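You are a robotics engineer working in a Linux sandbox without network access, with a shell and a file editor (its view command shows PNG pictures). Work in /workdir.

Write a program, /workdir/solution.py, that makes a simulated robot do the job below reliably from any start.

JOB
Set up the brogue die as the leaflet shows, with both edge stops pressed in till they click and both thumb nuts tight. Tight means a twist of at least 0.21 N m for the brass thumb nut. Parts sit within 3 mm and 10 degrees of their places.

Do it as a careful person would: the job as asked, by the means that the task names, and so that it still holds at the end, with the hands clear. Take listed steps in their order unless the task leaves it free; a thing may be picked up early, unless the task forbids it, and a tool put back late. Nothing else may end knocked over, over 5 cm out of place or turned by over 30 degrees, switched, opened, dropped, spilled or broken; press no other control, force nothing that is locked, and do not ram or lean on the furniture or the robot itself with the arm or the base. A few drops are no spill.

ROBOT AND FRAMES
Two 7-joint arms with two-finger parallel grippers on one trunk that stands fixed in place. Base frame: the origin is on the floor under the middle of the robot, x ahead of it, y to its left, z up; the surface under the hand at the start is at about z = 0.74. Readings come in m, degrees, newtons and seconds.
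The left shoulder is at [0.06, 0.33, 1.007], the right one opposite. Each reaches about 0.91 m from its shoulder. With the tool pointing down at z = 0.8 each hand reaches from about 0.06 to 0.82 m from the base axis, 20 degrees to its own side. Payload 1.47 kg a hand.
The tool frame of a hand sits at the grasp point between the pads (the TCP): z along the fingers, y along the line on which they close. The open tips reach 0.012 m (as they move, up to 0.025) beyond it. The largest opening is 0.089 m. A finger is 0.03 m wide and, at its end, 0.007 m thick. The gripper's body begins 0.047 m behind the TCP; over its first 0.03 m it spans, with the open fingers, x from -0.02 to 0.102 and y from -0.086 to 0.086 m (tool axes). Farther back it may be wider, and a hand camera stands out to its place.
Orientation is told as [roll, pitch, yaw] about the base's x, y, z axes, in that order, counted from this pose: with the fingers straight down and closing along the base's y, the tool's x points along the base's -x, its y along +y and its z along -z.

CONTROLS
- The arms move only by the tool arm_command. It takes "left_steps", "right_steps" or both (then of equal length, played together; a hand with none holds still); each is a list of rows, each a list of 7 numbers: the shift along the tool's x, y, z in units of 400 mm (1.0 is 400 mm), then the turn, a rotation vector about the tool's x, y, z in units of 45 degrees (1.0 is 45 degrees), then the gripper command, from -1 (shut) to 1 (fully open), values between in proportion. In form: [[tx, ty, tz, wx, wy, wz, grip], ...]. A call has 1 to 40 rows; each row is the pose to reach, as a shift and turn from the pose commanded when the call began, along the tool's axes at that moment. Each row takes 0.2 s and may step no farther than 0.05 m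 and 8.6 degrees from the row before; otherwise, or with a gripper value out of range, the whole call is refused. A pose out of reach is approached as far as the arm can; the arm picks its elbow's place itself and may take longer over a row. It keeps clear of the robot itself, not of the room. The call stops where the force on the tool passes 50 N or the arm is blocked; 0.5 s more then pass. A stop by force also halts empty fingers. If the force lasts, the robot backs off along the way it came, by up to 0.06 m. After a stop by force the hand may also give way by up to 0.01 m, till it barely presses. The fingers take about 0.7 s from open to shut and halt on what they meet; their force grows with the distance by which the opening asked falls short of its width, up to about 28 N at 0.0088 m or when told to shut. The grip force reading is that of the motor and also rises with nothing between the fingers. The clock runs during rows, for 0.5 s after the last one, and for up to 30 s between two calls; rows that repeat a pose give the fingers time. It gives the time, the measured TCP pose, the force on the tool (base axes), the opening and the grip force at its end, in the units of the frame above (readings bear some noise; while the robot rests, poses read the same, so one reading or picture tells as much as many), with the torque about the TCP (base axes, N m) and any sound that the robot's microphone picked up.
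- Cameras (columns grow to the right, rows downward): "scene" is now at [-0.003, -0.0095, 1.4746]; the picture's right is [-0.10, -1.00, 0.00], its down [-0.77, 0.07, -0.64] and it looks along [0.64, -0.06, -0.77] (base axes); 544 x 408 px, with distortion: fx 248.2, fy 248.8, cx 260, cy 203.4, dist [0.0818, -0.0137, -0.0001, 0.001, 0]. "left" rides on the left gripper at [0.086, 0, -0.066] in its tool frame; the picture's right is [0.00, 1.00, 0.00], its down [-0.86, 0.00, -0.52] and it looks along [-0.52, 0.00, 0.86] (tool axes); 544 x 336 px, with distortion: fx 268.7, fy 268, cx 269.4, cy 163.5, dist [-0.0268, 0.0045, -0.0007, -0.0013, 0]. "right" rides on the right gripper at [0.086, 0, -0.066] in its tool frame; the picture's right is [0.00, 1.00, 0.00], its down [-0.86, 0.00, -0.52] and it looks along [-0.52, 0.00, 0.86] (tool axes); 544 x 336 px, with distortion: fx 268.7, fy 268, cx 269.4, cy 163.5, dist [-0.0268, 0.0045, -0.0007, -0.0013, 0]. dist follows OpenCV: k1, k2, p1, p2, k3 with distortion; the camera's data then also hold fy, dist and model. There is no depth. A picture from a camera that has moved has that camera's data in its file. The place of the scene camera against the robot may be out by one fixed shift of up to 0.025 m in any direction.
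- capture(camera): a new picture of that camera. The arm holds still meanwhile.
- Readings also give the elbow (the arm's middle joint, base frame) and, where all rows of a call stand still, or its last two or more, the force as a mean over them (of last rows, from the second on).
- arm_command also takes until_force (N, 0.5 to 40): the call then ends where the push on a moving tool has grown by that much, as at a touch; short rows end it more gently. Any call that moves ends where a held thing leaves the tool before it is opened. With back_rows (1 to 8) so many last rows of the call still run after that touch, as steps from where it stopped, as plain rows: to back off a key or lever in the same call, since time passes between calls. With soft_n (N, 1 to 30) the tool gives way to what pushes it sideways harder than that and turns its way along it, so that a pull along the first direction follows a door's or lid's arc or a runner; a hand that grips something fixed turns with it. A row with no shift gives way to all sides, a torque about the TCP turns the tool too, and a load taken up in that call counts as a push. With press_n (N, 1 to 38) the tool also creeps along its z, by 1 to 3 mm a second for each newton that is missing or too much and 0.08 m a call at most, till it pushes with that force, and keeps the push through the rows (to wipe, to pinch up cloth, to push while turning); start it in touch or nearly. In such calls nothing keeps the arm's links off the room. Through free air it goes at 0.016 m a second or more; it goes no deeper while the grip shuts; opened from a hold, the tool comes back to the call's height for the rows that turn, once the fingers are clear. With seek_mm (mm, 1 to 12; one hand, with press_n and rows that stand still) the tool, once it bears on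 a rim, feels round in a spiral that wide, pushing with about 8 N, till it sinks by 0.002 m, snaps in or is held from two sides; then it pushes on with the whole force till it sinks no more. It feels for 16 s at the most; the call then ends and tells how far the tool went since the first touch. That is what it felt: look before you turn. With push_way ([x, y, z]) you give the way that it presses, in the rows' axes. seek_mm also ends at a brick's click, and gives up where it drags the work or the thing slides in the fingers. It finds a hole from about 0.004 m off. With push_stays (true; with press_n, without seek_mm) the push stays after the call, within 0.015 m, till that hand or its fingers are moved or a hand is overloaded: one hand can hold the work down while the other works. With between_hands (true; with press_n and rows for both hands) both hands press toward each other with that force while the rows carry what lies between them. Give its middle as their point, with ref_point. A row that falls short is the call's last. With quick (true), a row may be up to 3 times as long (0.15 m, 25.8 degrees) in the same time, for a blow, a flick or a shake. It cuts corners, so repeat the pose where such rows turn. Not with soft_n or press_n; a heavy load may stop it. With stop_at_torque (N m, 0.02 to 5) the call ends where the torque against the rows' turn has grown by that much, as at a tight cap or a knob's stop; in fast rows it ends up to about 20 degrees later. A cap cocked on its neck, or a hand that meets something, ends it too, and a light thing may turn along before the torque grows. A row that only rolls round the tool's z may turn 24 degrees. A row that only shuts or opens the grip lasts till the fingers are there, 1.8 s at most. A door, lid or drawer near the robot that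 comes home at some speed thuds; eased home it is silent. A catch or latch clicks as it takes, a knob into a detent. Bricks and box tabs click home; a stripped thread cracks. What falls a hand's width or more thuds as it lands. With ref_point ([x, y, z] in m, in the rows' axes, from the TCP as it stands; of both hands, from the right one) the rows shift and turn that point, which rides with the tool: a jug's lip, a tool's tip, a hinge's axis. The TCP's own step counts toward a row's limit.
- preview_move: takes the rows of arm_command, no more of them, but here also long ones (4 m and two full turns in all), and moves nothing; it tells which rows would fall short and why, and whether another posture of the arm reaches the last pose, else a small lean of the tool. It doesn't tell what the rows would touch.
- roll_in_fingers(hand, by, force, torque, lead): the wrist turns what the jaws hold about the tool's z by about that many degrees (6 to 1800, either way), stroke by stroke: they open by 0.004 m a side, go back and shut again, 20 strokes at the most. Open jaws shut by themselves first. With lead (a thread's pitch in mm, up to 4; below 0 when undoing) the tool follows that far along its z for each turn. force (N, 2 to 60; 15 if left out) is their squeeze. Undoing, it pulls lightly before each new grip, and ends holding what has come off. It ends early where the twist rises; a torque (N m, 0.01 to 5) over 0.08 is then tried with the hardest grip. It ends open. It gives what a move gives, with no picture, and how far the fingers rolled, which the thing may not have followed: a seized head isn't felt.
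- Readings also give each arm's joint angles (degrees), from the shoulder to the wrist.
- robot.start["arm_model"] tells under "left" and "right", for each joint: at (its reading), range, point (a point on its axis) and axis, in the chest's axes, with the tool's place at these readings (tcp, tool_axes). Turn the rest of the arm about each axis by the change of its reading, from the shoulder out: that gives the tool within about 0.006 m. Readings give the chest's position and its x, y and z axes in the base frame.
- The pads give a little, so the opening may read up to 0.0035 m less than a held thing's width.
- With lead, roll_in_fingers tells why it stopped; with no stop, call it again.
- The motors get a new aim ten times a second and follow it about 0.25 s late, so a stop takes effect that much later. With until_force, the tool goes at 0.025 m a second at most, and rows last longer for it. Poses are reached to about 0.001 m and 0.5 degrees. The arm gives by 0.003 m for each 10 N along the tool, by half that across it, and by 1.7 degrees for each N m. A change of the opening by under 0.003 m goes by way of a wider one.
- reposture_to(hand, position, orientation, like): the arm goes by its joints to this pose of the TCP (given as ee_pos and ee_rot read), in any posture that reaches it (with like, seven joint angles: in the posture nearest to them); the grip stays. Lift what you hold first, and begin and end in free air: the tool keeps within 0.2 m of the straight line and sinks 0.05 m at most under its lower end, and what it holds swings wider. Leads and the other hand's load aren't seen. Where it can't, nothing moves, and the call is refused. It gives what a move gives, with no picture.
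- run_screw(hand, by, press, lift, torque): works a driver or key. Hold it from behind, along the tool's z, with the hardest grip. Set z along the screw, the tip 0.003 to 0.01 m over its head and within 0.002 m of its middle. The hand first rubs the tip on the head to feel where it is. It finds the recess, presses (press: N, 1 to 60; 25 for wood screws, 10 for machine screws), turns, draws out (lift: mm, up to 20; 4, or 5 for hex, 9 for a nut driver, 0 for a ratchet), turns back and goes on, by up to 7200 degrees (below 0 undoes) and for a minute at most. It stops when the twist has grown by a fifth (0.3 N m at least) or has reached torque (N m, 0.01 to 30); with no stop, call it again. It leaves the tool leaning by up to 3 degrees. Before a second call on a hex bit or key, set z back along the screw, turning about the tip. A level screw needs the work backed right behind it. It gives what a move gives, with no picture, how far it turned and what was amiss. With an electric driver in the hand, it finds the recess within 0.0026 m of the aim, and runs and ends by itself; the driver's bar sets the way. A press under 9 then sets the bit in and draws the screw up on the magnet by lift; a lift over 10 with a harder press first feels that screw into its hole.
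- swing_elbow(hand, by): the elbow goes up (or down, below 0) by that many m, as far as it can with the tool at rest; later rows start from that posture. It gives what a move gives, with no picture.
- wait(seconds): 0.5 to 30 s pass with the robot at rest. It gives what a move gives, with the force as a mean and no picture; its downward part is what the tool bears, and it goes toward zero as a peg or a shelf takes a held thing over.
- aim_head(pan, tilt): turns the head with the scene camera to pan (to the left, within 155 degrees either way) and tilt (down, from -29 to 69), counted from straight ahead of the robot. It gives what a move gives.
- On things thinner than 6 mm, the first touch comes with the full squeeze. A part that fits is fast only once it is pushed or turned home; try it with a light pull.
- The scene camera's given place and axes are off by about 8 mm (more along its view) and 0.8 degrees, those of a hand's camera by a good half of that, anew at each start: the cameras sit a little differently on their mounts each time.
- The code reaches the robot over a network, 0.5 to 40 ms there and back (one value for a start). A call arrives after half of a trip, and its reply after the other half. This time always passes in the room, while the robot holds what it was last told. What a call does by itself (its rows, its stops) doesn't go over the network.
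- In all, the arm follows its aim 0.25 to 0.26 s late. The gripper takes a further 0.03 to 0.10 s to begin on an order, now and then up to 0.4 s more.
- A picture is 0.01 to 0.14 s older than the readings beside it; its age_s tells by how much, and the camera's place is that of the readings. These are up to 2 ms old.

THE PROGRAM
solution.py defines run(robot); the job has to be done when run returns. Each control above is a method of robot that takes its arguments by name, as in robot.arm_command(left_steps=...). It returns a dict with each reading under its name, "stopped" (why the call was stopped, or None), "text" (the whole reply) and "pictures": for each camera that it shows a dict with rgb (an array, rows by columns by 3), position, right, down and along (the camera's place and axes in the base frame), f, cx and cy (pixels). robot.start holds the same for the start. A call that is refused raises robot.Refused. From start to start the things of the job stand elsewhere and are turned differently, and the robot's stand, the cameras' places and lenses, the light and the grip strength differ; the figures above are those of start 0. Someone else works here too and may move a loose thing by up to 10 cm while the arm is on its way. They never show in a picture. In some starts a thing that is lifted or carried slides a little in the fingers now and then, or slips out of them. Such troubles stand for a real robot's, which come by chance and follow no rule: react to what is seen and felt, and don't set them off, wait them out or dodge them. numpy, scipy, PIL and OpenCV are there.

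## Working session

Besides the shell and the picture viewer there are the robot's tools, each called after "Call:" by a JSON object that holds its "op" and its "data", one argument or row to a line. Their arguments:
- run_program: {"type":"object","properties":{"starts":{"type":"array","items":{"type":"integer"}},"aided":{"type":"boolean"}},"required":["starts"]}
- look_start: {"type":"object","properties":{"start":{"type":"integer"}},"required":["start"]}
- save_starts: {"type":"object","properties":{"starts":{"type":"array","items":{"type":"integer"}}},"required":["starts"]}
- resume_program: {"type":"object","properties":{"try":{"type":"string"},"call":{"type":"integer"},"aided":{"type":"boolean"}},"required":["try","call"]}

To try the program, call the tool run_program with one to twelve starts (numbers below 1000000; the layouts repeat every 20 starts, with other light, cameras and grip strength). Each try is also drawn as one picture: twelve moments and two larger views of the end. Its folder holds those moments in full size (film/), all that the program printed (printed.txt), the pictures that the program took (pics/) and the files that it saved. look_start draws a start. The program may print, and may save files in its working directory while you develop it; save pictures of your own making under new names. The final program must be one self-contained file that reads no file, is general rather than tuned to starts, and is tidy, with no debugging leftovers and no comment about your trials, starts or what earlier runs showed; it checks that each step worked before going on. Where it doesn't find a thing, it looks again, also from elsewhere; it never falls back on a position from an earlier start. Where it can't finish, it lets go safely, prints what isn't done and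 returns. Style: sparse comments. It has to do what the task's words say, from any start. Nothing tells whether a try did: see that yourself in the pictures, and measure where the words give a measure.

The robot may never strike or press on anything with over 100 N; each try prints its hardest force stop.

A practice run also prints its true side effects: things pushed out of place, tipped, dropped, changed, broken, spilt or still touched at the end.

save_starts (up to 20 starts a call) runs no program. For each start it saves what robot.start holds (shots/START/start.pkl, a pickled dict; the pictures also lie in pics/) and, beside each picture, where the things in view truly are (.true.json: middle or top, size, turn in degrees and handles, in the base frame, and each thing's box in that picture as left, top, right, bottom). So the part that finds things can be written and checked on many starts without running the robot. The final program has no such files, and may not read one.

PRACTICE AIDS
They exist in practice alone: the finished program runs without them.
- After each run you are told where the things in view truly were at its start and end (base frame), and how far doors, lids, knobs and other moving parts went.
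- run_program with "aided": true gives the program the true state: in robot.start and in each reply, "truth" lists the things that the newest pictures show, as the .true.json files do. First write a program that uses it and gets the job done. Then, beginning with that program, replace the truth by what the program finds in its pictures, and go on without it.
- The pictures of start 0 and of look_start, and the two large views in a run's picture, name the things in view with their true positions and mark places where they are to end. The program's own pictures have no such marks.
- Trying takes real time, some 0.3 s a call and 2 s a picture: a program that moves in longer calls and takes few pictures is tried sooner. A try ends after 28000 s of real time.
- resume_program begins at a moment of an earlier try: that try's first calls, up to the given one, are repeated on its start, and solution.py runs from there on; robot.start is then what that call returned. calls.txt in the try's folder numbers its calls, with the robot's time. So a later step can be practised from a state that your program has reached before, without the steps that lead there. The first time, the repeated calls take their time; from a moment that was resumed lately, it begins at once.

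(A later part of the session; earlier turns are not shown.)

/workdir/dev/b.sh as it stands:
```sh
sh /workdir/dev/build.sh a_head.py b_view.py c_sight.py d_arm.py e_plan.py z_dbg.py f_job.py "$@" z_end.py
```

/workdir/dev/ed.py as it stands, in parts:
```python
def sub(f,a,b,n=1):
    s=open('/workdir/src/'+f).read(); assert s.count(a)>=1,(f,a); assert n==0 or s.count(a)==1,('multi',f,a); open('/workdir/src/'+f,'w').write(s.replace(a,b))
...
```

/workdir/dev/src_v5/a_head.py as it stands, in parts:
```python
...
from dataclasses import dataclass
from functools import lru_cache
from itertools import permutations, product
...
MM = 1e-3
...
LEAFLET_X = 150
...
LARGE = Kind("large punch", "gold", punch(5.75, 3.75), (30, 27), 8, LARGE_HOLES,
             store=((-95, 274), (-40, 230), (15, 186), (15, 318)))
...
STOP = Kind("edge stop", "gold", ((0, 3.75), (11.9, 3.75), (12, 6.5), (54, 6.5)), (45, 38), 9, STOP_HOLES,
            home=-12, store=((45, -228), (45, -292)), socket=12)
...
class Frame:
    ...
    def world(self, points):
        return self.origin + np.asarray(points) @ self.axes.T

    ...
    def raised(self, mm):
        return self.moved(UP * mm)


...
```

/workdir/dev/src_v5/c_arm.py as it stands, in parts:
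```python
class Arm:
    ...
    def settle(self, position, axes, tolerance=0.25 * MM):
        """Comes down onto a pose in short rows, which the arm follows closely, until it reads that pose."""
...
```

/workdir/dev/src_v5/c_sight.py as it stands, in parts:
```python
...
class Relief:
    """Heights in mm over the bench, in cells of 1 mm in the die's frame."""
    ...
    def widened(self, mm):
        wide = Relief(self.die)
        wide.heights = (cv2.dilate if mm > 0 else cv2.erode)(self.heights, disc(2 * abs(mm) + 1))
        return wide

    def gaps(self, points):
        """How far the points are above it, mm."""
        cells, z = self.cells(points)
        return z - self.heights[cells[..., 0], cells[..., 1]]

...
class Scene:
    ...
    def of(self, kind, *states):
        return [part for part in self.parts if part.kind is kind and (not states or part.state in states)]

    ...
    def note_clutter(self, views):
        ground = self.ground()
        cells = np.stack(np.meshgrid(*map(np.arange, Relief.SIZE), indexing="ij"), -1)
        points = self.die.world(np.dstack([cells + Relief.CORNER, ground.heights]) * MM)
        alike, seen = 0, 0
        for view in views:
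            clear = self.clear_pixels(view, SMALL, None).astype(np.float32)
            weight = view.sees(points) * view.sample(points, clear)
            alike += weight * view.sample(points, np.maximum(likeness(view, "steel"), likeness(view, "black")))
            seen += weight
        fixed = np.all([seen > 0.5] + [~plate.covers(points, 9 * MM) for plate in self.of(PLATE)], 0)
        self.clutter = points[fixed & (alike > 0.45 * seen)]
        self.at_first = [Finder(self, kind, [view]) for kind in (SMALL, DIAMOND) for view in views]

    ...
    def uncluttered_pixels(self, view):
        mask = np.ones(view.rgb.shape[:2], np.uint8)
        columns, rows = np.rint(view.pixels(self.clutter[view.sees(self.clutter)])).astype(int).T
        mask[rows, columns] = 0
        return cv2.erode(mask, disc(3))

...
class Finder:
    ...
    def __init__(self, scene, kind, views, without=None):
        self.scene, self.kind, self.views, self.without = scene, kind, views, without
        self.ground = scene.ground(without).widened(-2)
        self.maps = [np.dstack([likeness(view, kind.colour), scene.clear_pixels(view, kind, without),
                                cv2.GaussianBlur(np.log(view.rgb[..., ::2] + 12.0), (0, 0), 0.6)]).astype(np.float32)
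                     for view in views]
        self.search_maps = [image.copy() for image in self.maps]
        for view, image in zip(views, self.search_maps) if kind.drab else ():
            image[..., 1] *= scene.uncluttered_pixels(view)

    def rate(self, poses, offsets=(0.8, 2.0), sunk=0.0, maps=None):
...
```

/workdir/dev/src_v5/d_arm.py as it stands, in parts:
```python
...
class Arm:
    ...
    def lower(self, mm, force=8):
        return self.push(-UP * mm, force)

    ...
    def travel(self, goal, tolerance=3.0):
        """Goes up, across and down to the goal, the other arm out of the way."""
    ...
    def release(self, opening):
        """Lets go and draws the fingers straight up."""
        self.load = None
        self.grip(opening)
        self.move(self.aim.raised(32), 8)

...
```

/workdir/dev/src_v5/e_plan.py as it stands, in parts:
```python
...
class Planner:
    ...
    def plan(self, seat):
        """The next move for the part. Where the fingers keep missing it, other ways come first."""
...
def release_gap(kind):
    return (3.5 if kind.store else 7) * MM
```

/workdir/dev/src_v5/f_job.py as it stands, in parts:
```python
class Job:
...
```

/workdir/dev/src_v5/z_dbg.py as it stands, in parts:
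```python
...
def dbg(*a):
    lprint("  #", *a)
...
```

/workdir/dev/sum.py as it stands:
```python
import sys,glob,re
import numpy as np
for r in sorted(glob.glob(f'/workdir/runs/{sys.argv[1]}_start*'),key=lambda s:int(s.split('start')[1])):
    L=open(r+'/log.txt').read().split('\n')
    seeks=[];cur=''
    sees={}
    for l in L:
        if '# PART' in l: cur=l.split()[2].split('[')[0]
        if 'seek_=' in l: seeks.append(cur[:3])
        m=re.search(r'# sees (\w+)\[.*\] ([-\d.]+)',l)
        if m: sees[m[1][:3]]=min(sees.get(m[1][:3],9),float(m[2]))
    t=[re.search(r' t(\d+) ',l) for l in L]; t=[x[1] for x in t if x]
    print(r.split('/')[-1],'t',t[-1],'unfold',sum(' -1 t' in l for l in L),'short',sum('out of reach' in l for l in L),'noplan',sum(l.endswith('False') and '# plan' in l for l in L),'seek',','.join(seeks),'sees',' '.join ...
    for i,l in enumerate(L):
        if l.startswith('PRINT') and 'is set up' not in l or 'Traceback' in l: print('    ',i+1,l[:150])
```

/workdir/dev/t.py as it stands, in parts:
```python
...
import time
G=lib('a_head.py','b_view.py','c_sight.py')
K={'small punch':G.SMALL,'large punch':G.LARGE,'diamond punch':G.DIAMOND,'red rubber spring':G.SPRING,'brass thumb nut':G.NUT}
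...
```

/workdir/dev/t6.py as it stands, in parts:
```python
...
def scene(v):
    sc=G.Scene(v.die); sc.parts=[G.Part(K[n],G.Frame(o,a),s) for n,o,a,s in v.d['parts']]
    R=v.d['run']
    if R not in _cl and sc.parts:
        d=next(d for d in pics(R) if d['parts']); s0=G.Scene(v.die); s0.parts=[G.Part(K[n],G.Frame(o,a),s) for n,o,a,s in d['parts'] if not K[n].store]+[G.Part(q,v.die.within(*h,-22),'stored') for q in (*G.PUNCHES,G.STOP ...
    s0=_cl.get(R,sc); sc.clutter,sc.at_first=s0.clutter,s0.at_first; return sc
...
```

Call:
{"op": "run_program", "data": {
  "starts": [100,101,102,103,104,105,106,107,108,109]
}}

```text
start 100: the simulator could not run this start; take another

start 101: the program ran to its end; ended at 1533 s after 484 calls; force stops 0; side effects: none; picture: runs/025_start101/film.png
truly, at the start (base frame, m): large punch middle [0.54, 0.244, 0.778], turned -90.0 degrees; large punch middle [0.595, 0.2, 0.778], turned -90.0 degrees; large punch middle [0.65, 0.288, 0.778], turned -90.0 degrees; large punch middle [0.65, 0.156, 0.778], turned -90.0 degrees; small punch middle [0.54, 0.288, 0.778], turned -90.0 degrees; small punch middle [0.54, 0.2, 0.778], turned -90.0 degrees; small punch middle [0.595, 0.244, 0.778], turned -90.0 degrees; small punch middle [0.595, 0.156, 0.778], turned -90.0 degrees; small punch middle [0.65, 0.244, 0.778], turned -90.0 degrees; small punch middle [0.65, 0.2, 0.778], turned -90.0 degrees; diamond punch middle [0.54, 0.156, 0.778], turned -90.0 degrees; diamond punch middle [0.595, 0.288, 0.778], turned -90.0 degrees; blue stripper plate middle [0.515, -0.03, 0.768], turned -90.0 degrees; red rubber spring middle [0.443, -0.161, 0.754], turned -163.0 degrees; red rubber spring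 middle [0.713, -0.368, 0.768], turned 123.0 degrees; brass thumb nut middle [0.555, -0.211, 0.762], turned 135.0 degrees
truly, at the end (base frame, m): large punch middle [0.635, 0.036, 0.786], turned -90.0 degrees; large punch middle [0.635, -0.008, 0.786], turned -78.0 degrees; small punch middle [0.647, 0.014, 0.786], turned -136.0 degrees; small punch middle [0.622, 0.015, 0.786], turned -88.0 degrees; small punch middle [0.621, -0.03, 0.786], turned -133.0 degrees; diamond punch middle [0.634, 0.058, 0.786], turned -135.0 degrees; blue stripper plate middle [0.634, -0.03, 0.808], turned -90.0 degrees; brass thumb nut middle [0.634, -0.146, 0.82], turned 107.0 degrees; yellow edge stop middle [0.672, 0.036, 0.792], turned -90.0 degrees; brass thumb nut middle [0.635, 0.086, 0.82], turned -137.0 degrees; black heel top piece middle [0.507, -0.457, 0.759], turned 0.0 degrees; orange heel lift middle [0.503, -0.538, 0.758], turned 0.0 degrees; left-foot cork filler middle [0.613, -0.457, 0.757], turned 0.0 degrees; cream heel lift middle [0.583, -0.538, 0.758], turned 0.0 degrees; left-foot parts board middle [0.625, -0.557, 0.747], turned -90.0 degrees; red heel lift middle [0.668, -0.538, 0.758], turned 0.0 degrees
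The die is set up: punches in, edge stops clicked, plate on its springs, thumb nuts tight.

start 102: the program ran to its end; ended at 1552 s after 499 calls; force stops 0; side effects: none; picture: runs/025_start102/film.png
truly, at the start (base frame, m): large punch middle [0.54, 0.244, 0.778], turned -90.0 degrees; large punch middle [0.595, 0.2, 0.778], turned -90.0 degrees; large punch middle [0.65, 0.288, 0.778], turned -90.0 degrees; large punch middle [0.65, 0.156, 0.778], turned -90.0 degrees; small punch middle [0.54, 0.288, 0.778], turned -90.0 degrees; small punch middle [0.54, 0.2, 0.778], turned -90.0 degrees; small punch middle [0.595, 0.244, 0.778], turned -90.0 degrees; small punch middle [0.595, 0.156, 0.778], turned -90.0 degrees; small punch middle [0.65, 0.244, 0.778], turned -90.0 degrees; small punch middle [0.65, 0.2, 0.778], turned -90.0 degrees; diamond punch middle [0.54, 0.156, 0.778], turned -90.0 degrees; diamond punch middle [0.595, 0.288, 0.778], turned -90.0 degrees; blue stripper plate middle [0.515, -0.03, 0.768], turned -90.0 degrees; red rubber spring middle [0.722, 0.003, 0.768], turned -29.0 degrees; red rubber spring middle [0.473, -0.308, 0.768], turned 30.0 degrees; brass thumb nut middle [0.559, -0.375, 0.762], turned -126.0 degrees
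truly, at the end (base frame, m): large punch middle [0.634, 0.036, 0.786], turned -90.0 degrees; large punch middle [0.635, -0.008, 0.786], turned -79.0 degrees; small punch middle [0.648, -0.029, 0.786], turned -124.0 degrees; small punch middle [0.647, 0.014, 0.786], turned -124.0 degrees; small punch middle [0.622, 0.014, 0.786], turned -89.0 degrees; small punch middle [0.621, -0.03, 0.786], turned -133.0 degrees; diamond punch middle [0.634, 0.058, 0.786], turned -135.0 degrees; blue stripper plate middle [0.634, -0.03, 0.808], turned -90.0 degrees; brass thumb nut middle [0.635, -0.146, 0.82], turned -81.0 degrees; yellow edge stop middle [0.672, 0.036, 0.792], turned -90.0 degrees; brass thumb nut middle [0.634, 0.086, 0.82], turned 4.0 degrees; black heel top piece middle [0.508, -0.457, 0.759], turned 0.0 degrees; orange heel lift middle [0.503, -0.538, 0.758], turned 0.0 degrees; left-foot cork filler middle [0.614, -0.456, 0.757], turned 0.0 degrees; cream heel lift middle [0.583, -0.538, 0.758], turned 0.0 degrees; left-foot parts board middle [0.625, -0.556, 0.747], turned -90.0 degrees
The die is set up: punches in, edge stops clicked, plate on its springs, thumb nuts tight.

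start 103: the program ran to its end; ended at 1606 s after 500 calls; force stops 0; side effects: none; picture: runs/025_start103/film.png
truly, at the start (base frame, m): large punch middle [0.59, 0.194, 0.778], turned -90.0 degrees; large punch middle [0.645, 0.15, 0.778], turned -90.0 degrees; large punch middle [0.7, 0.238, 0.778], turned -90.0 degrees; large punch middle [0.7, 0.106, 0.778], turned -90.0 degrees; small punch middle [0.59, 0.238, 0.778], turned -90.0 degrees; small punch middle [0.59, 0.15, 0.778], turned -90.0 degrees; small punch middle [0.645, 0.194, 0.778], turned -90.0 degrees; small punch middle [0.645, 0.106, 0.778], turned -90.0 degrees; small punch middle [0.7, 0.194, 0.778], turned -90.0 degrees; small punch middle [0.7, 0.15, 0.778], turned -90.0 degrees; diamond punch middle [0.59, 0.106, 0.778], turned -90.0 degrees; diamond punch middle [0.645, 0.238, 0.778], turned -90.0 degrees; blue stripper plate middle [0.565, -0.08, 0.768], turned -90.0 degrees; red rubber spring middle [0.527, -0.429, 0.768], turned 66.0 degrees; red rubber spring middle [0.813, -0.248, 0.768], turned 92.0 degrees; brass thumb nut middle [0.489, -0.225, 0.748], turned -103.0 degrees
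truly, at the end (base frame, m): large punch middle [0.685, -0.013, 0.786], turned -80.0 degrees; large punch middle [0.685, -0.057, 0.786], turned -78.0 degrees; small punch middle [0.698, -0.036, 0.786], turned -121.0 degrees; small punch middle [0.672, -0.035, 0.786], turned -91.0 degrees; small punch middle [0.672, -0.08, 0.786], turned -134.0 degrees; diamond punch middle [0.685, 0.008, 0.786], turned -135.0 degrees; blue stripper plate middle [0.685, -0.08, 0.808], turned -90.0 degrees; brass thumb nut middle [0.685, 0.036, 0.82], turned -99.0 degrees; yellow edge stop middle [0.722, -0.014, 0.792], turned -90.0 degrees; brass thumb nut middle [0.684, -0.196, 0.82], turned 113.0 degrees; black heel top piece middle [0.558, -0.507, 0.759], turned 0.0 degrees; orange heel lift middle [0.553, -0.588, 0.758], turned 0.0 degrees; left-foot cork filler middle [0.664, -0.506, 0.757], turned 0.0 degrees; cream heel lift middle [0.633, -0.588, 0.758], turned 0.0 degrees
spring: it is no longer where it was; looking again
The die is set up: punches in, edge stops clicked, plate on its springs, thumb nuts tight.

start 104: the simulator could not run this start; take another

start 105: the simulator could not run this start; take another

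start 106: the simulator could not run this start; take another

start 107: the program ran to its end; ended at 1604 s after 515 calls; force stops 0; side effects: none; picture: runs/025_start107/film.png
truly, at the start (base frame, m): large punch middle [0.54, 0.244, 0.778], turned -90.0 degrees; large punch middle [0.595, 0.2, 0.778], turned -90.0 degrees; large punch middle [0.65, 0.288, 0.778], turned -90.0 degrees; large punch middle [0.65, 0.156, 0.778], turned -90.0 degrees; small punch middle [0.54, 0.288, 0.778], turned -90.0 degrees; small punch middle [0.54, 0.2, 0.778], turned -90.0 degrees; small punch middle [0.595, 0.244, 0.778], turned -90.0 degrees; small punch middle [0.595, 0.156, 0.778], turned -90.0 degrees; small punch middle [0.65, 0.244, 0.778], turned -90.0 degrees; small punch middle [0.65, 0.2, 0.778], turned -90.0 degrees; diamond punch middle [0.54, 0.156, 0.778], turned -90.0 degrees; diamond punch middle [0.595, 0.288, 0.778], turned -90.0 degrees; blue stripper plate middle [0.515, -0.03, 0.768], turned -90.0 degrees; red rubber spring middle [0.735, -0.3, 0.768], turned 123.0 degrees; red rubber spring middle [0.756, -0.168, 0.768], turned 64.0 degrees; brass thumb nut middle [0.738, -0.008, 0.762], turned 130.0 degrees
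truly, at the end (base frame, m): large punch middle [0.634, 0.036, 0.786], turned -90.0 degrees; large punch middle [0.634, -0.008, 0.786], turned -79.0 degrees; small punch middle [0.647, 0.015, 0.786], turned -136.0 degrees; small punch middle [0.621, 0.015, 0.786], turned -89.0 degrees; small punch middle [0.622, -0.03, 0.786], turned -134.0 degrees; diamond punch middle [0.635, 0.059, 0.786], turned -135.0 degrees; blue stripper plate middle [0.635, -0.029, 0.808], turned -90.0 degrees; brass thumb nut middle [0.635, 0.087, 0.82], turned 135.0 degrees; yellow edge stop middle [0.672, 0.036, 0.792], turned -81.0 degrees; brass thumb nut middle [0.635, -0.145, 0.82], turned 101.0 degrees; black heel top piece middle [0.507, -0.457, 0.759], turned 0.0 degrees; orange heel lift middle [0.503, -0.538, 0.758], turned 0.0 degrees; left-foot cork filler middle [0.613, -0.457, 0.757], turned 0.0 degrees; cream heel lift middle [0.583, -0.538, 0.758], turned 0.0 degrees; left-foot parts board middle [0.625, -0.557, 0.747], turned -90.0 degrees; red heel lift middle [0.668, -0.538, 0.758], turned 0.0 degrees
The die is set up: punches in, edge stops clicked, plate on its springs, thumb nuts tight.

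start 108: the program ran to its end; ended at 1643 s after 524 calls; force stops 0; side effects: none; picture: runs/025_start108/film.png
truly, at the start (base frame, m): large punch middle [0.59, 0.194, 0.778], turned -90.0 degrees; large punch middle [0.645, 0.15, 0.778], turned -90.0 degrees; large punch middle [0.7, 0.238, 0.778], turned -90.0 degrees; large punch middle [0.7, 0.106, 0.778], turned -90.0 degrees; small punch middle [0.59, 0.238, 0.778], turned -90.0 degrees; small punch middle [0.59, 0.15, 0.778], turned -90.0 degrees; small punch middle [0.645, 0.194, 0.778], turned -90.0 degrees; small punch middle [0.645, 0.106, 0.778], turned -90.0 degrees; small punch middle [0.7, 0.194, 0.778], turned -90.0 degrees; small punch middle [0.7, 0.15, 0.778], turned -90.0 degrees; diamond punch middle [0.59, 0.106, 0.778], turned -90.0 degrees; diamond punch middle [0.645, 0.238, 0.778], turned -90.0 degrees; blue stripper plate middle [0.565, -0.08, 0.768], turned -90.0 degrees; red rubber spring middle [0.764, -0.079, 0.768], turned -113.0 degrees; red rubber spring middle [0.608, -0.265, 0.768], turned 94.0 degrees; brass thumb nut middle [0.526, -0.311, 0.762], turned 41.0 degrees
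truly, at the end (base frame, m): large punch middle [0.685, -0.013, 0.786], turned -78.0 degrees; large punch middle [0.685, -0.058, 0.786], turned -78.0 degrees; small punch middle [0.698, -0.036, 0.786], turned -124.0 degrees; small punch middle [0.672, -0.035, 0.786], turned -96.0 degrees; small punch middle [0.672, -0.079, 0.786], turned -136.0 degrees; diamond punch middle [0.685, 0.009, 0.786], turned -135.0 degrees; blue stripper plate middle [0.685, -0.08, 0.808], turned -90.0 degrees; brass thumb nut middle [0.685, 0.036, 0.82], turned 120.0 degrees; yellow edge stop middle [0.722, -0.014, 0.792], turned -90.0 degrees; brass thumb nut middle [0.684, -0.196, 0.82], turned 179.0 degrees; black heel top piece middle [0.557, -0.507, 0.759], turned 0.0 degrees; orange heel lift middle [0.553, -0.588, 0.758], turned 0.0 degrees; left-foot cork filler middle [0.663, -0.507, 0.757], turned 0.0 degrees; cream heel lift middle [0.633, -0.588, 0.758], turned 0.0 degrees
spring: it is no longer where it was; looking again
The die is set up: punches in, edge stops clicked, plate on its springs, thumb nuts tight.

start 109: the simulator could not run this start; take another
```

```bash
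cd /workdir; ls -d runs/025*; for s in 100 104 105 106 109; do echo == $s; ls runs/025_start$s 2>/dev/null | head -5; tail -3 runs/025_start$s/log.txt 2>/dev/null | cut -c1-200; done; free -m; df -h /workdir | tail -1; ps aux --sort=-%cpu | head -5 | cut -c1-150; python dev/sum.py 025 | cut -c1-220 | head -40
```

```text
runs/025_start100
runs/025_start101
runs/025_start102
runs/025_start103
runs/025_start104
runs/025_start105
runs/025_start106
runs/025_start107
runs/025_start108
runs/025_start109
== 100
log.txt
pics
printed.txt
solution.py
v001_survey.pkl
    pic 023 check
  # sees small[13.0,-44.0,10.0 tilt0 dir0 s0.91 loose] 0.78
  # PART small[-95.0,318.0,2.5 tilt0 dir0 s0.49 stored] (13, 0)
== 104
log.txt
pics
printed.txt
solution.py
v001_survey.pkl
    pic 029 check
  # sees large[0.0,-66.0,10.0 tilt0 dir0 s0.93 loose] 0.95
  # PART large[-40.0,230.0,2.5 tilt0 dir0 s1.01 stored] (0, -22)
== 105
log.txt
pics
printed.txt
solution.py
v001_survey.pkl
  # survey thumb[-0.0,-115.0,51.0 tilt0 dir0 s0.00 seated]
  # survey thumb[0.0,115.0,51.0 tilt0 dir0 s0.00 seated]
  # PART small[-95.0,230.0,2.5 tilt0 dir0 s0.90 stored] (13, -44)
== 106
log.txt
pics
printed.txt
solution.py
v001_survey.pkl
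    111 l 2 t301 p 639.6,157.3,809.6 h-0 l35 e -0.4,0.9,-0.6 a0.2 F 0.9,-0.5,-0.1 T-0.04 w8.7/0.0 q-16,-67,1,82 until=12 
    112 l 17 t335 p 693.6,17.2,849.1 h-0 l35 e -0.1,2.7,-1.5 a0.1 F 0.3,-0.8,0.4 T0.00 w8.7/0.0 q0,-45,22,66  
    113 l 3 t366 p 693.1,14.0,851.2 h-0 l35 e -0.6,-0.5,0.6 a0.1 F 0.6,-0.3,-1.0 T-0.03 w8.7/0.0 q0,-45,22,66  
== 109
log.txt
pics
printed.txt
solution.py
v001_survey.pkl
    pic 023 check
  # sees small[13.0,-44.0,10.0 tilt0 dir0 s0.77 loose] 0.83
  # PART small[-95.0,318.0,2.5 tilt0 dir0 s0.42 stored] (13, 0)
               total        used        free      shared  buff/cache   available
Mem:            3984         347        3476          13         385        3637
Swap:              0           0           0
/dev/vda        252G  2.9G   79G   4% /
USER       PID %CPU %MEM    VSZ   RSS TTY      STAT START   TIME COMMAND
root        51 16.1  0.0      0     0 ?        S    12:37  14:12 [kswapd0]
root       352  1.2  0.0      0     0 ?        I<   12:37   1:04 [kworker/1:1H-kblockd]
root         1  1.0  0.3  65596 13188 ?        S<Ll 12:37   0:54 /process_api --firecracker-init --addr 0.0.0.0:2024 --max-ws-buffer-size 32768 --bloc
025_start100 t 206 unfold 6 short 0 noplan 0 seek sma sees sma0.78 nut roll
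025_start101 t 1533 unfold 23 short 1 noplan 0 seek sma sees sma0.61 lar1.00 dia0.44 spr0.83 thu0.76 nut 0.78/0.42 0.60/0.33 0.75/0.36 roll 17 281
025_start102 t 1552 unfold 19 short 0 noplan 0 seek sma,sma,sma,sma sees sma0.55 lar0.96 dia0.48 spr0.73 thu0.66 nut 0.72/0.48 0.59/0.42 0.70/0.40 roll 281 421
025_start103 t 1606 unfold 16 short 0 noplan 0 seek sma,lar,spr,str,str sees sma0.50 lar0.95 dia0.47 spr0.00 thu0.73 nut 0.73/0.47 0.61/0.47 0.70/0.41 roll 271 324 382 2
     397 PRINT spring: it is no longer where it was; looking again
025_start104 t 388 unfold 12 short 0 noplan 0 seek sma sees sma0.61 lar0.95 nut roll
025_start105 t 136 unfold 6 short 0 noplan 0 seek  sees  nut roll
025_start106 t 366 unfold 8 short 0 noplan 0 seek sma sees sma0.78 nut roll
025_start107 t 1604 unfold 21 short 0 noplan 0 seek sma,edg,edg,spr,spr sees sma0.50 lar0.95 dia0.39 spr0.77 thu0.74 nut 0.72/0.47 0.62/0.41 0.69/0.42 roll 476 415
025_start108 t 1643 unfold 17 short 0 noplan 0 seek sma,lar sees sma0.56 lar0.95 dia0.50 spr0.00 thu0.68 nut 0.78/0.43 0.67/0.42 0.68/0.42 roll 271 299 1
     385 PRINT spring: it is no longer where it was; looking again
025_start109 t 178 unfold 6 short 0 noplan 0 seek  sees sma0.83 nut roll
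```

```bash
dmesg 2>/dev/null | grep -i -E "out of memory|killed process|oom-kill" | cut -c1-260 | tail -12; nproc; cd /workdir; for s in 100 101 102 103 104 105 106 107 108 109; do echo $s $(stat -c %y runs/025_start$s/solution.py | cut -c12-19) $(stat -c %y runs/025_start$s/log.txt | cut -c12-19) $(tail -c 200 runs/025_start$s/printed.txt | tail -1 | cut -c1-100); done; cat src/d_arm.py
```

```text
2
100 12:57:09 13:02:21
101 12:56:00 14:02:10 The die is set up: punches in, edge stops clicked, plate on its springs, thumb nuts tight.
102 12:56:01 14:02:29 The die is set up: punches in, edge stops clicked, plate on its springs, thumb nuts tight.
103 12:57:03 14:04:28 The die is set up: punches in, edge stops clicked, plate on its springs, thumb nuts tight.
104 12:55:51 12:59:53
105 12:57:58 13:50:25
106 12:57:01 13:40:56
107 12:57:06 14:04:00 The die is set up: punches in, edge stops clicked, plate on its springs, thumb nuts tight.
108 12:55:57 14:03:51 The die is set up: punches in, edge stops clicked, plate on its springs, thumb nuts tight.
109 12:57:48 13:50:25
@lru_cache(maxsize=None)
def hand_points(opening):
    """Points that fill the fingers, and the rest of the hand, in the tool frame."""
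    def fill(boxes, step):
        points = np.concatenate([list(product(*[np.linspace(a, b, int(np.ceil((b - a) / step)) + 1) for a, b in box]))
                                 for box in boxes])
        return np.r_[points, points * [1, -1, 1]] * MM

    y, z = opening / MM / 2, tip_reach(opening)
    fingers = [((-PAD_HALF, PAD_HALF), (y, y + 6.5), (z - 38, z)), ((-8, 8), (y + 6.5, y + 12.5), (z - 38, z - 7))]
    rest = [((-8, 8), (y + 6, y + 22), (-47, z - 30)), ((-8, 8), (y + 6, 55 + y / 2), (-47, -30)),
            ((-20, 20), (0, 60 + y / 2), (-77, -47)), ((20, 102), (0, 20), (-87, -47)),
            ((-42, 42), (0, 30), (-287, -77)), ((-25, 25), (30, 55), (-287, -77))]
    wrist = [spokes(24) * radius - 247 * UP for radius in (60, 90, 122)]
    return fill(fingers, 3.5), np.r_[fill(rest, 12), np.concatenate(wrist) * MM]


class Arm:
    """One arm, moved in the base frame. `aim` is the pose last commanded, from which rows count."""

    def __init__(self, robot, side):
        self.robot, self.side, self.reading = robot, side, robot.start
        self.sign = 1 if side == "left" else -1
        chest = np.array(robot.start["chest axes"]).T
        self.shoulder = robot.start["chest position"] + chest @ robot.start["arm_model"][side]["point"][0]
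        self.rest = Frame(self.shoulder + [0.34, self.sign * 0.08, 0.06], tool(0))
        self.camera = self.pose.local(robot.start["pictures"][side]["position"])
        self.mount, self.wood = np.zeros(6), None
        self.aim, self.opening = self.pose, OPEN
        self.load = None  # the held part's foot in the tool frame
        self.clicked = False
        self.other = None

    @property
    def pose(self):
        angles = Rotation.from_euler("xyz", self.reading[self.side + "_ee_rot"], degrees=True)
        return Frame(self.reading[self.side + "_ee_pos"], angles.as_matrix() @ np.diag([-1.0, 1.0, -1.0]))

    @property
    def width(self):
        return self.reading[self.side + "_grip_width"]

    @property
    def joints(self):
        return np.array(self.reading[self.side + "_joint angles"])

    @property
    def parked(self):
        return np.linalg.norm(self.aim.origin - self.rest.origin) < 20 * MM

    @property
    def stopped(self):
        return self.reading["stopped"] or ""

    def facing(self, point):
        return bearing(point - self.shoulder)

    def stretch(self, pose):
        """Distance from the shoulder to the wrist's middle at this pose."""
        along = pose.axes[:, 2]
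        offset = pose.origin - 0.247 * along - self.shoulder
        return np.hypot(offset @ along, np.linalg.norm(offset - (offset @ along) * along) - 0.076)

    def strain(self, pose):
        """How awkward the pose is for this arm; infinite where it is out of reach."""
        stretch, turn = self.stretch(pose), abs(wrap(heading_of(pose.axes) - self.facing(pose.origin)))
        across = -self.sign * pose.origin[1]
        if not 0.25 < stretch < 0.634 or turn > 150 or across > 0.29:
            return np.inf
        return 25 * ramp(stretch, 0.58, 0.634) + 15 * ramp(stretch, 0.38, 0.25) + 30 * ramp(across, 0, 0.29) + turn / 10

    def rows(self, poses):
        """The poses as rows that count from the aim."""
        grip = 2 * self.opening / OPEN - 1
        rows = [[*self.aim.local(pose.origin) / 0.4, *angle(self.aim.axes, pose.axes) / 45, grip] for pose in poses]
        return {self.side + "_steps": np.array(rows).tolist()}

    def play(self, poses, **options):
        """Runs through the poses; False if the arm was stopped or fell short."""
        for first in range(0, len(poses), 40):
            start, chunk = self.aim, poses[first:first + 40]
            self.reading = self.robot.arm_command(**self.rows(chunk), **options)
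            self.aim = chunk[-1]
            trace(self, len(chunk), options)
            self.clicked |= bool(re.search(r"heard.*(snap|click)", self.reading["text"]))
            short = "out of reach" in self.reading["text"]
            if "row's line" in self.stopped:
                way = unit(self.aim.origin - start.origin)
                self.aim = Frame(start.origin + way * (way @ (self.pose.origin - start.origin)), self.aim.axes)
            elif self.stopped or short or "seek_mm" in options:
                self.aim = self.pose
            if self.load is not None and (self.width < 2.5 * MM or "left the tool" in self.stopped):
                raise Mishap("it slipped out of the fingers")
            if self.stopped or short:
                return False
        return True

    def line(self, start, goal, step=45, turn_step=8):
        """Poses from start to goal that turn the way round which the last joint allows."""
        begin, end = (self.facing(p.origin) + wrap(heading_of(p.axes) - self.facing(p.origin)) for p in (start, goal))
        rest = angle(start.axes, spin(UP * (begin - end)) @ goal.axes)
        turn = np.linalg.norm(start.axes @ rest + UP * (end - begin))
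        count = int(max(np.linalg.norm(goal.origin - start.origin) / (step * MM), turn / turn_step)) + 1
        return [Frame(start.origin + (goal.origin - start.origin) * t,
                      spin(UP * (end - begin) * t) @ start.axes @ spin(rest * t))
                for t in np.arange(1, count + 1) / count]

    def move(self, goal, step=45):
        """Goes straight to the goal and comes to rest there."""
        return self.play(self.line(self.aim, goal, step) + [goal] * 2)

    def push(self, shift, force=8):
        """Goes slowly by that many mm; False if it met something."""
        return self.play(self.line(self.aim, self.aim.moved(shift), 4), until_force=force)

    def lower(self, mm, force=8):
        return self.push(-UP * mm, force)

    def overhead(self, pose, load):
        """The pose, high enough for the hand and its load to pass over everything on the bench."""
        drop = max(32 * MM, 0 if load is None else np.linalg.norm(load) + 3 * MM)
        high = pose.raised(max(0, CRUISE_Z + drop - pose.origin[2]) / MM)
        inward = unit((self.shoulder - pose.origin) * [1, 1, 0])
        return high.moved(inward * np.clip(self.stretch(high) - 0.63, 0, 0.02) / MM)

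    def miss(self, goal):
        """How far the load's foot, or else the TCP, is from where it would be at the goal, mm."""
        point = np.zeros(3) if self.load is None else self.load
        return np.linalg.norm(self.pose.world(point) - goal.world(point)) / MM

    def settle(self, goal, tolerance, slant=1.0):
        """Takes out what the arm fell short of the goal."""
        if np.linalg.norm(angle(self.pose.axes, goal.axes)) > slant:
            self.aim = self.pose
        elif self.miss(goal) > tolerance:
            point = np.zeros(3) if self.load is None else self.load
            self.aim = Frame(self.pose.world(point) - self.aim.axes @ point, self.aim.axes)
        else:
            return
        self.move(goal)

    def travel(self, goal, tolerance=3.0):
        """Goes up, across and down to the goal, the other arm out of the way."""
        if goal is not self.rest:
            self.other.park()
        if self.load is None:
            self.ease()
        for attempt in range(3):
            if attempt:
                self.unfold()
            up, over = self.overhead(self.aim, self.load), self.overhead(goal, self.load)
            poses = []
            for start, end, step in ((self.aim, up, 20), (up, over, 45), (over, goal, 20)):
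                if np.linalg.norm(end.origin - start.origin) > 0.1 * MM or not np.allclose(start.axes, end.axes):
                    poses += self.line(start, end, step) + [end]
            if self.play(poses + [goal] * 2):
                self.settle(goal, tolerance)
                if self.miss(goal) < 5:
                    return
        raise Mishap("the arm did not get there")

    def can_follow(self, waypoints):
        self.other.park()
        self.ease()
        poses = [pose for a, b in zip([self.aim] + waypoints, waypoints) for pose in self.line(a, b, 200, 50)]
        try:
            text = self.robot.preview_move(**self.rows(poses))["text"]
            if "every row" not in text: dbg("preview", text[:200].replace("\n", " "))
            return "every row is in reach" in text
        except self.robot.Refused:
            return True

    def grip(self, opening):
        self.opening = min(opening, OPEN)
        self.play([self.aim] * 2)

    def release(self, opening):
        """Lets go and draws the fingers straight up."""
        self.load = None
        self.grip(opening)
        self.move(self.aim.raised(32), 8)

    def seek(self, mm):
        """Feels round for the hole or stud under the load; True if the load came to be held by it."""
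        self.play([self.aim] * 2, press_n=8, seek_mm=mm, push_way=(-UP @ self.aim.axes).tolist())
        return "held from two sides" in self.stopped

    def turn(self, degrees, step, **options):
        """Turns the hand about its own axis, the way a nut tightens."""
        angles = np.linspace(0, degrees, int(abs(degrees) / step) + 2)[1:]
        self.play([self.aim.within(0, 0, 0, turn) for turn in angles], **options)

    def roll(self, degrees):
        """Runs a nut down its thread, and brings the wrist back to the middle of its range."""
        self.reading = self.robot.roll_in_fingers(hand=self.side, by=degrees, torque=TWIST, lead=PITCH)
        self.aim, self.opening = self.pose, self.width
        trace(self, 0, {})
        self.turn(self.sign * self.joints[6], 15)

    def wring(self, twist):
        """Turns a nut slowly with the hardest grip; True if it took that twist."""
        self.grip(0)
        self.turn(14, 0.4, stop_at_torque=twist)
        return "torque grew" in self.stopped

    def look(self, name=""):
        picture = self.robot.capture(camera=self.side)["pictures"][self.side]
        keep(self, name, picture)
        return View(picture, self.pose, self.camera, self.mount, self.width, self.wood)

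    def look_from(self, pose, name=""):
        """A picture from the pose, or from as near to it as the arm gets."""
        self.opening = OPEN
        with suppress(Mishap):
            self.travel(pose)
        return self.look(name)

    def park(self):
        if not self.parked:
            self.travel(self.rest)

    def stand_down(self):
        """Sets down what it still holds and goes to rest with the fingers open."""
        if self.load is not None:
            with suppress(Mishap):
                self.lower(150, 4)
            self.release(self.width + 10 * MM)
        self.opening = OPEN
        self.park()

    def unfold(self):
        """Takes the posture in which the elbow stays up and the last joint is mid-range."""
        self.move(self.overhead(self.aim, self.load), 20)
        front = Frame(self.shoulder + [0.39, 0, 0.02], tool(0))
        for axes in (self.aim.axes, tool(0, 70)):
            self.move(Frame(self.shoulder + [0.42, 0, 0.04], axes))
            with suppress(self.robot.Refused):
                self.reading = self.robot.reposture_to(hand=self.side, position=front.origin.tolist(),
                                                       orientation=[0.0, 0.0, 180.0], like=[0, 5, 0, 110, 0, 70, 0])
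                self.aim = front
                trace(self, -1, {})
                return
        self.move(front)

    def ease(self):
        """Unfolds the arm where its joints have wound up."""
        if np.any(np.abs(self.joints[2::2]) > (60, 85, 125)):
            self.unfold()
```

```bash
cd /workdir/dev; python - <<'E'
from ed import *
sub('a_head.py','from functools import lru_cache','from functools import cached_property, lru_cache')
sub('c_sight.py','''        self.ground = scene.ground(without).widened(-2)
        self.maps''','''        self.maps''')
sub('c_sight.py','''        self.search_maps = [image.copy() for image in self.maps]
        for view, image in zip(views, self.search_maps) if kind.drab else ():
            image[..., 1] *= scene.uncluttered_pixels(view)
''','''
    @cached_property
    def ground(self):
        return self.scene.ground(self.without).widened(-2)

    @cached_property
    def search_maps(self):
        maps = [image.copy() for image in self.maps]
        for view, image in zip(self.views, maps) if self.kind.drab else ():
            image[..., 1] *= self.scene.uncluttered_pixels(view)
        return maps
''')
sub('c_sight.py','''        ground = self.ground()
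        cells = np.stack(np.meshgrid(*map(np.arange, Relief.SIZE), indexing="ij"), -1)
        points = self.die.world(np.dstack([cells + Relief.CORNER, ground.heights]) * MM)
''','''        points = self.die.world(np.mgrid[-350:LEAFLET_X + 50, -450:430, :1].T[0] * MM)
        points[..., 2] -= self.ground().gaps(points) * MM
''')
E
python t38.py
```

```text
import peak 94 now 94
pattern peak 187 now 112
['v015_scan', 'v016_scan', 'v017_scan', 'v018_scan', 'v019_scan', 'v020_scan', 'v021_scan', 'v022_scan']
views peak 187 now 112
nuts peak 187 now 127
clutter 24618 2.2s peak 194 now 194
[np.float64(0.677), np.float64(0.244), np.float64(0.094), np.float64(0.063)]
find peak 195 now 195
[np.float64(0.838), np.float64(0.712), np.float64(0.43), np.float64(0.383)]
find peak 195 now 195
```

```bash
cd /workdir/dev; cat > ../src/x_press.py <<'E'


_put = Job.put
def _shallow_put(self, plan):
    arm, part = plan.arm, plan.part
    if part.kind is not STOP or plan.purpose != "seat":
        return _put(self, plan)
    if self.scene.of(STOP, "seated"):
        _put(self, plan)
        arm.clicked = False
        return
    axes = plan.target.axes @ plan.hold.axes
    entry = Frame(plan.target.origin - axes @ arm.load, axes)
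    arm.travel(entry.raised(25), 1.0)
    arm.clicked = False
    arm.lower(22)
    arm.settle(entry.raised(3), 0.4)
    arm.lower(9, 3)
    dbg("shallow, clicked", arm.clicked)
    arm.clicked = False
    part.frame = plan.target
    arm.release(plan.width + release_gap(part.kind))
Job.put = _shallow_put
LEAFLET_ORDER = (LARGE, STOP)
Job.tighten_nuts = lambda self: None
E
sh b.sh x_press.py
```

```text
(no output)
```

Call:
{"op": "run_program", "data": {
  "starts": [85,87],
  "aided": true
}}

```text
start 85: the program ran to its end; ended at 328 s after 163 calls; force stops 0; side effects: none; picture: runs/026_start85/film.png
truly, at the start (base frame, m): large punch middle [0.54, 0.244, 0.778], turned -90.0 degrees; large punch middle [0.595, 0.2, 0.778], turned -90.0 degrees; large punch middle [0.65, 0.288, 0.778], turned -90.0 degrees; large punch middle [0.65, 0.156, 0.778], turned -90.0 degrees; small punch middle [0.54, 0.288, 0.778], turned -90.0 degrees; small punch middle [0.54, 0.2, 0.778], turned -90.0 degrees; small punch middle [0.595, 0.244, 0.778], turned -90.0 degrees; small punch middle [0.595, 0.156, 0.778], turned -90.0 degrees; small punch middle [0.65, 0.244, 0.778], turned -90.0 degrees; small punch middle [0.65, 0.2, 0.778], turned -90.0 degrees; diamond punch middle [0.54, 0.156, 0.778], turned -90.0 degrees; diamond punch middle [0.595, 0.288, 0.778], turned -90.0 degrees; blue stripper plate middle [0.515, -0.03, 0.768], turned -90.0 degrees; red rubber spring middle [0.713, -0.274, 0.768], turned 153.0 degrees; red rubber spring middle [0.496, -0.189, 0.768], turned -78.0 degrees; brass thumb nut middle [0.757, -0.151, 0.762], turned 91.0 degrees
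truly, at the end (base frame, m): large punch middle [0.635, -0.096, 0.786], turned -135.0 degrees; large punch middle [0.635, -0.052, 0.786], turned -135.0 degrees; large punch middle [0.635, 0.036, 0.786], turned -90.0 degrees; large punch middle [0.635, -0.008, 0.786], turned -136.0 degrees; small punch middle [0.54, 0.288, 0.778], turned -90.0 degrees; small punch middle [0.595, 0.156, 0.778], turned -90.0 degrees; diamond punch middle [0.54, 0.156, 0.778], turned -90.0 degrees; diamond punch middle [0.595, 0.288, 0.778], turned -90.0 degrees; blue stripper plate middle [0.515, -0.03, 0.768], turned -90.0 degrees; red rubber spring middle [0.713, -0.274, 0.768], turned 153.0 degrees; red rubber spring middle [0.496, -0.189, 0.768], turned -78.0 degrees; brass thumb nut middle [0.757, -0.151, 0.762], turned 91.0 degrees; yellow edge stop middle [0.672, 0.036, 0.792], turned -90.0 degrees; brass thumb nut middle [0.419, -0.026, 0.748], turned 66.0 degrees; yellow edge stop middle [0.672, -0.096, 0.792], turned -90.0 degrees; black heel top piece middle [0.508, -0.457, 0.759], turned 0.0 degrees
The die is set up: punches in, edge stops clicked, plate on its springs, thumb nuts tight.

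start 87: the program ran to its end; ended at 366 s after 190 calls; force stops 0; side effects: none; picture: runs/026_start87/film.png
truly, at the start (base frame, m): large punch middle [0.54, 0.244, 0.778], turned -90.0 degrees; large punch middle [0.595, 0.2, 0.778], turned -90.0 degrees; large punch middle [0.65, 0.288, 0.778], turned -90.0 degrees; large punch middle [0.65, 0.156, 0.778], turned -90.0 degrees; small punch middle [0.54, 0.288, 0.778], turned -90.0 degrees; small punch middle [0.54, 0.2, 0.778], turned -90.0 degrees; small punch middle [0.595, 0.244, 0.778], turned -90.0 degrees; small punch middle [0.595, 0.156, 0.778], turned -90.0 degrees; small punch middle [0.65, 0.244, 0.778], turned -90.0 degrees; small punch middle [0.65, 0.2, 0.778], turned -90.0 degrees; diamond punch middle [0.54, 0.156, 0.778], turned -90.0 degrees; diamond punch middle [0.595, 0.288, 0.778], turned -90.0 degrees; blue stripper plate middle [0.515, -0.03, 0.768], turned -90.0 degrees; red rubber spring middle [0.735, -0.3, 0.768], turned 123.0 degrees; red rubber spring middle [0.756, -0.168, 0.768], turned 64.0 degrees; brass thumb nut middle [0.738, -0.008, 0.762], turned 130.0 degrees
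truly, at the end (base frame, m): large punch middle [0.635, -0.095, 0.786], turned -146.0 degrees; large punch middle [0.635, -0.052, 0.786], turned -135.0 degrees; large punch middle [0.635, 0.036, 0.786], turned -90.0 degrees; large punch middle [0.635, -0.007, 0.786], turned -135.0 degrees; small punch middle [0.595, 0.156, 0.778], turned -90.0 degrees; diamond punch middle [0.54, 0.156, 0.778], turned -90.0 degrees; diamond punch middle [0.595, 0.288, 0.778], turned -90.0 degrees; blue stripper plate middle [0.515, -0.03, 0.768], turned -90.0 degrees; red rubber spring middle [0.735, -0.3, 0.768], turned 123.0 degrees; red rubber spring middle [0.756, -0.168, 0.768], turned 64.0 degrees; brass thumb nut middle [0.738, -0.008, 0.762], turned 130.0 degrees; yellow edge stop middle [0.672, 0.036, 0.792], turned -90.0 degrees; brass thumb nut middle [0.591, -0.37, 0.762], turned 110.0 degrees; yellow edge stop middle [0.672, -0.096, 0.792], turned -100.0 degrees; black heel top piece middle [0.508, -0.457, 0.759], turned 0.0 degrees; orange heel lift middle [0.503, -0.538, 0.758], turned 0.0 degrees
edge stop: it slipped out of the fingers; looking again
The die is set up: punches in, edge stops clicked, plate on its springs, thumb nuts tight.
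```

```bash
cd /workdir; for s in 85 87; do grep -n -B3 -A1 -E "# press|shallow" runs/026_start$s/log.txt | cut -c1-230; done
```

```text
201-    139 r 20 t283 p 666.3,36.9,865.8 h0 l35 e -0.9,0.4,-0.0 a0.2 F 0.1,0.4,-0.9 T0.02 w13.1/0.0 q-13,-32,24,62  
202-    140 r 6 t284 p 667.2,36.5,844.0 h0 l35 e 0.0,0.0,0.2 a0.3 F 0.1,0.8,0.2 T-0.04 w13.1/0.0 q-14,-32,22,64 until=8 
203-    141 r 3 t285 p 667.1,36.8,834.6 h0 l35 e -0.1,0.3,-0.2 a0.3 F 0.3,0.5,0.4 T0.00 w13.1/0.0 q-14,-33,21,64 until=3 
204:  # shallow, clicked False
205-    142 r 2 t286 p 666.3,36.2,834.9 h0 l35 e -0.9,-0.3,0.1 a0.1 F 0.9,-0.6,0.5 T-0.01 w16.9/16.5 q-14,-33,20,64  
--
207-    144 r 2 t290 p 667.1,36.0,866.9 h0 l35 e -0.1,-0.5,0.1 a0.2 F 1.2,0.2,0.2 T-0.02 w0.0/0.0 q-13,-31,24,62  
208-    145 r 8 t292 p 669.9,35.9,859.1 h0 l35 e -0.2,-0.6,0.6 a0.2 F -0.1,-0.4,-0.4 T-0.03 w0.0/0.0 q-13,-31,23,62  
209-    146 r 6 t293 p 670.5,37.2,847.6 h0 l35 e 0.4,0.7,11.1 a0.4 F -7.8,-4.4,14.0 T-0.01 w0.0/0.0 q-14,-32,21,63 until=25 ['heard: snap']
210:  # press True 1.1237172347824398
211-    147 r 8 t296 p 669.6,36.8,876.3 h0 l35 e -0.5,0.3,-0.2 a0.2 F -0.1,0.0,1.1 T0.01 w0.0/0.0 q-12,-30,25,60  
--
224-    159 r 2 t318 p 666.6,-95.7,853.3 h-0 l35 e 0.1,-0.2,0.3 a0.3 F -0.6,-0.5,0.4 T0.02 w0.2/0.0 q-7,-46,12,64  
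225-    160 r 9 t320 p 670.0,-95.9,858.1 h-0 l35 e -0.2,-0.4,-0.4 a0.1 F 0.1,-0.1,0.3 T-0.03 w0.2/0.0 q-6,-45,13,63  
226-    161 r 6 t322 p 670.5,-95.3,847.4 h-0 l35 e 0.3,0.2,10.9 a0.5 F -7.7,-3.4,14.7 T0.01 w0.2/0.0 q-8,-46,11,65 until=25 
227:  # press False 0.9237172347824618
228-    162 r 8 t324 p 670.2,-95.3,876.4 h0 l35 e -0.0,0.2,-0.1 a0.2 F 0.5,-0.1,0.0 T-0.01 w0.2/0.0 q-5,-42,15,60  
210-    148 r 6 t299 p 666.6,35.9,841.0 h0 l35 e -0.6,-0.7,-1.2 a0.1 F 0.5,-0.3,-0.2 T0.00 w13.2/0.0 q-14,-31,21,63 until=8 
211-    149 r 3 t300 p 667.5,37.0,841.8 h0 l35 e 0.3,0.4,-0.4 a0.1 F 0.3,0.5,0.3 T-0.01 w12.7/0.0 q-14,-31,21,63  
212-    150 r 3 t301 p 667.4,37.1,833.8 h0 l35 e 0.2,0.5,0.6 a0.1 F -0.5,-0.2,-0.1 T-0.02 w12.7/0.0 q-15,-31,20,64 until=3 
213:  # shallow, clicked False
214-    151 r 2 t302 p 667.4,37.0,833.6 h0 l35 e 0.2,0.4,0.4 a0.1 F -0.3,0.1,-0.7 T-0.04 w17.0/16.5 q-15,-31,20,64  
--
216-    153 r 2 t305 p 667.2,37.0,865.2 h0 l35 e -0.0,0.4,-0.0 a0.1 F 0.3,-0.2,0.4 T0.02 w0.1/0.0 q-13,-30,24,61  
217-    154 r 8 t307 p 669.7,36.8,858.8 h0 l35 e -0.5,0.2,0.4 a0.1 F 0.5,0.9,0.1 T0.02 w0.1/0.0 q-14,-30,23,61  
218-    155 r 6 t309 p 670.6,37.8,847.5 h0 l36 e 0.4,1.2,11.1 a0.5 F -3.5,-2.9,12.3 T0.03 w0.1/0.0 q-14,-31,21,63 until=25 ['heard: snap']
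219:  # press True 1.117825522192084
220-    156 r 8 t311 p 669.7,37.0,876.8 h0 l35 e -0.5,0.4,0.4 a0.1 F -0.4,0.9,-0.1 T0.01 w0.1/0.0 q-13,-29,25,60  
--
253-    185 r 2 t355 p 666.4,-95.2,854.4 h-1 l35 e 0.1,0.2,0.8 a0.8 F -0.5,0.3,0.0 T0.00 w0.1/0.0 q-17,-34,10,57  
254-    186 r 9 t357 p 670.5,-95.4,858.6 h-1 l35 e -0.0,0.0,0.2 a0.8 F -0.2,0.7,0.4 T0.03 w0.1/0.0 q-17,-34,11,56  
255-    187 r 6 t359 p 671.2,-95.6,847.5 h-1 l35 e 0.7,-0.2,11.1 a0.8 F -6.9,-3.7,14.2 T-0.03 w0.1/0.0 q-18,-34,9,57 until=25 
256:  # press False 1.117825522192084
257-    188 r 8 t361 p 670.6,-94.9,877.4 h-1 l35 e 0.1,0.5,1.0 a0.9 F -0.7,0.0,0.0 T-0.02 w0.1/0.0 q-15,-32,13,54  
```

```bash
cd /workdir/dev; python final.py; rm -rf src_v6; cp -r ../src src_v6; cp ../solution.py final_v6.py; cd ..; grep -n -E "dbg|trace|keep\(|pickle|open\(|truth|Counted|_job|name=\"\"" solution.py; grep -n "#" solution.py | cut -c1-150; grep -n "print(" solution.py | cut -c1-150; tail -16 solution.py; md5sum solution.py
```

```text
unused arg crowding _
1741 lines
29:# The kit in mm, from the middle of the die's top face; x points away from the robot.
41:# Fixed blocks: x range, y range, top.
53:    profile: tuple       # (height, half width) from the foot up
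54:    anchors: tuple       # heights at which it is gripped: standing, lying
55:    bite: float          # how far the fingers reach past that point
57:    headings: tuple = (0,)           # of the hand at the seat, against the die
58:    leans: tuple = (35, 30, 40, 25)  # of the hand at the seat, the best first
59:    entry: float = 0     # height of its foot where it first meets its seat
60:    depth: float = 9     # how far it is led in from there
61:    snag: float = 5      # how far it must get to be past all on which it can catch
62:    home: float = -14.5  # height of its foot once seated
63:    store: tuple = ()    # the holes of the rack or holder that are made for it
64:    socket: float = 8    # how deep those are
65:    flats: int = 0       # angle between the ways in which it can be gripped, if it is not round
66:    fringe: float = 0    # width of the dark rim that does not show its colour
195:    frame: Frame          # at its foot, z along its axis
196:    state: str = "loose"  # or "stored", "seated"
420:        # Against a cold ground the blurred rim is too pale to count by itself.
423:    # On wood only the hue counts, as a shadow would pass for a part.
511:        self.misses = []  # parts as they were believed to lie when the fingers missed them
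512:        self.clutter = np.zeros((0, 3))  # holes, labels and shadows that look like steel
513:        self.at_first = []  # finders of steel and black parts on the pictures taken before any was moved
619:        # Side faces are dark, and the die's front bears a yellow label.
920:        self.load = None  # the held part's foot in the tool frame
1139:    spun: Frame      # the part's frame, turned about its axis to face the hand
1140:    target: Frame    # that frame where the part first meets its new place
1141:    hold: Frame      # the hand in that frame
1145:    purpose: str     # "seat", "store", "lay" or "shift"
1253:                # The seats of punches and stops leave less room than the margins ask for.
1334:        # Only steep faces push; a flat one would ride up on the part.
1612:            print(f"{part.kind.name}: {mishap}; looking again")
1621:                print(f"{part.kind.name}: it is not home; looking again")
1676:                print(f"{kind.name}: {mishap}; looking again")
1734:        print("The die is set up: punches in, edge stops clicked, plate on its springs, thumb nuts tight.")
1737:        print(f"Stopped: {trouble}. Not done: {', '.join(left)}.")
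            self.install(kind)
            self.done.append(kind)
        self.tighten_nuts()


def run(robot):
    job = Job(robot)
    try:
        job.work()
        print("The die is set up: punches in, edge stops clicked, plate on its springs, thumb nuts tight.")
    except (Failed, Mishap, robot.Refused) as trouble:
        left = [kind.name for kind in LEAFLET_ORDER if kind not in job.done] + ["tightening the thumb nuts"]
        print(f"Stopped: {trouble}. Not done: {', '.join(left)}.")
    for arm in job.arms:
        with suppress(Mishap, robot.Refused):
            arm.stand_down()
4f351f85f38056a2453597366c9cc176  solution.py
```

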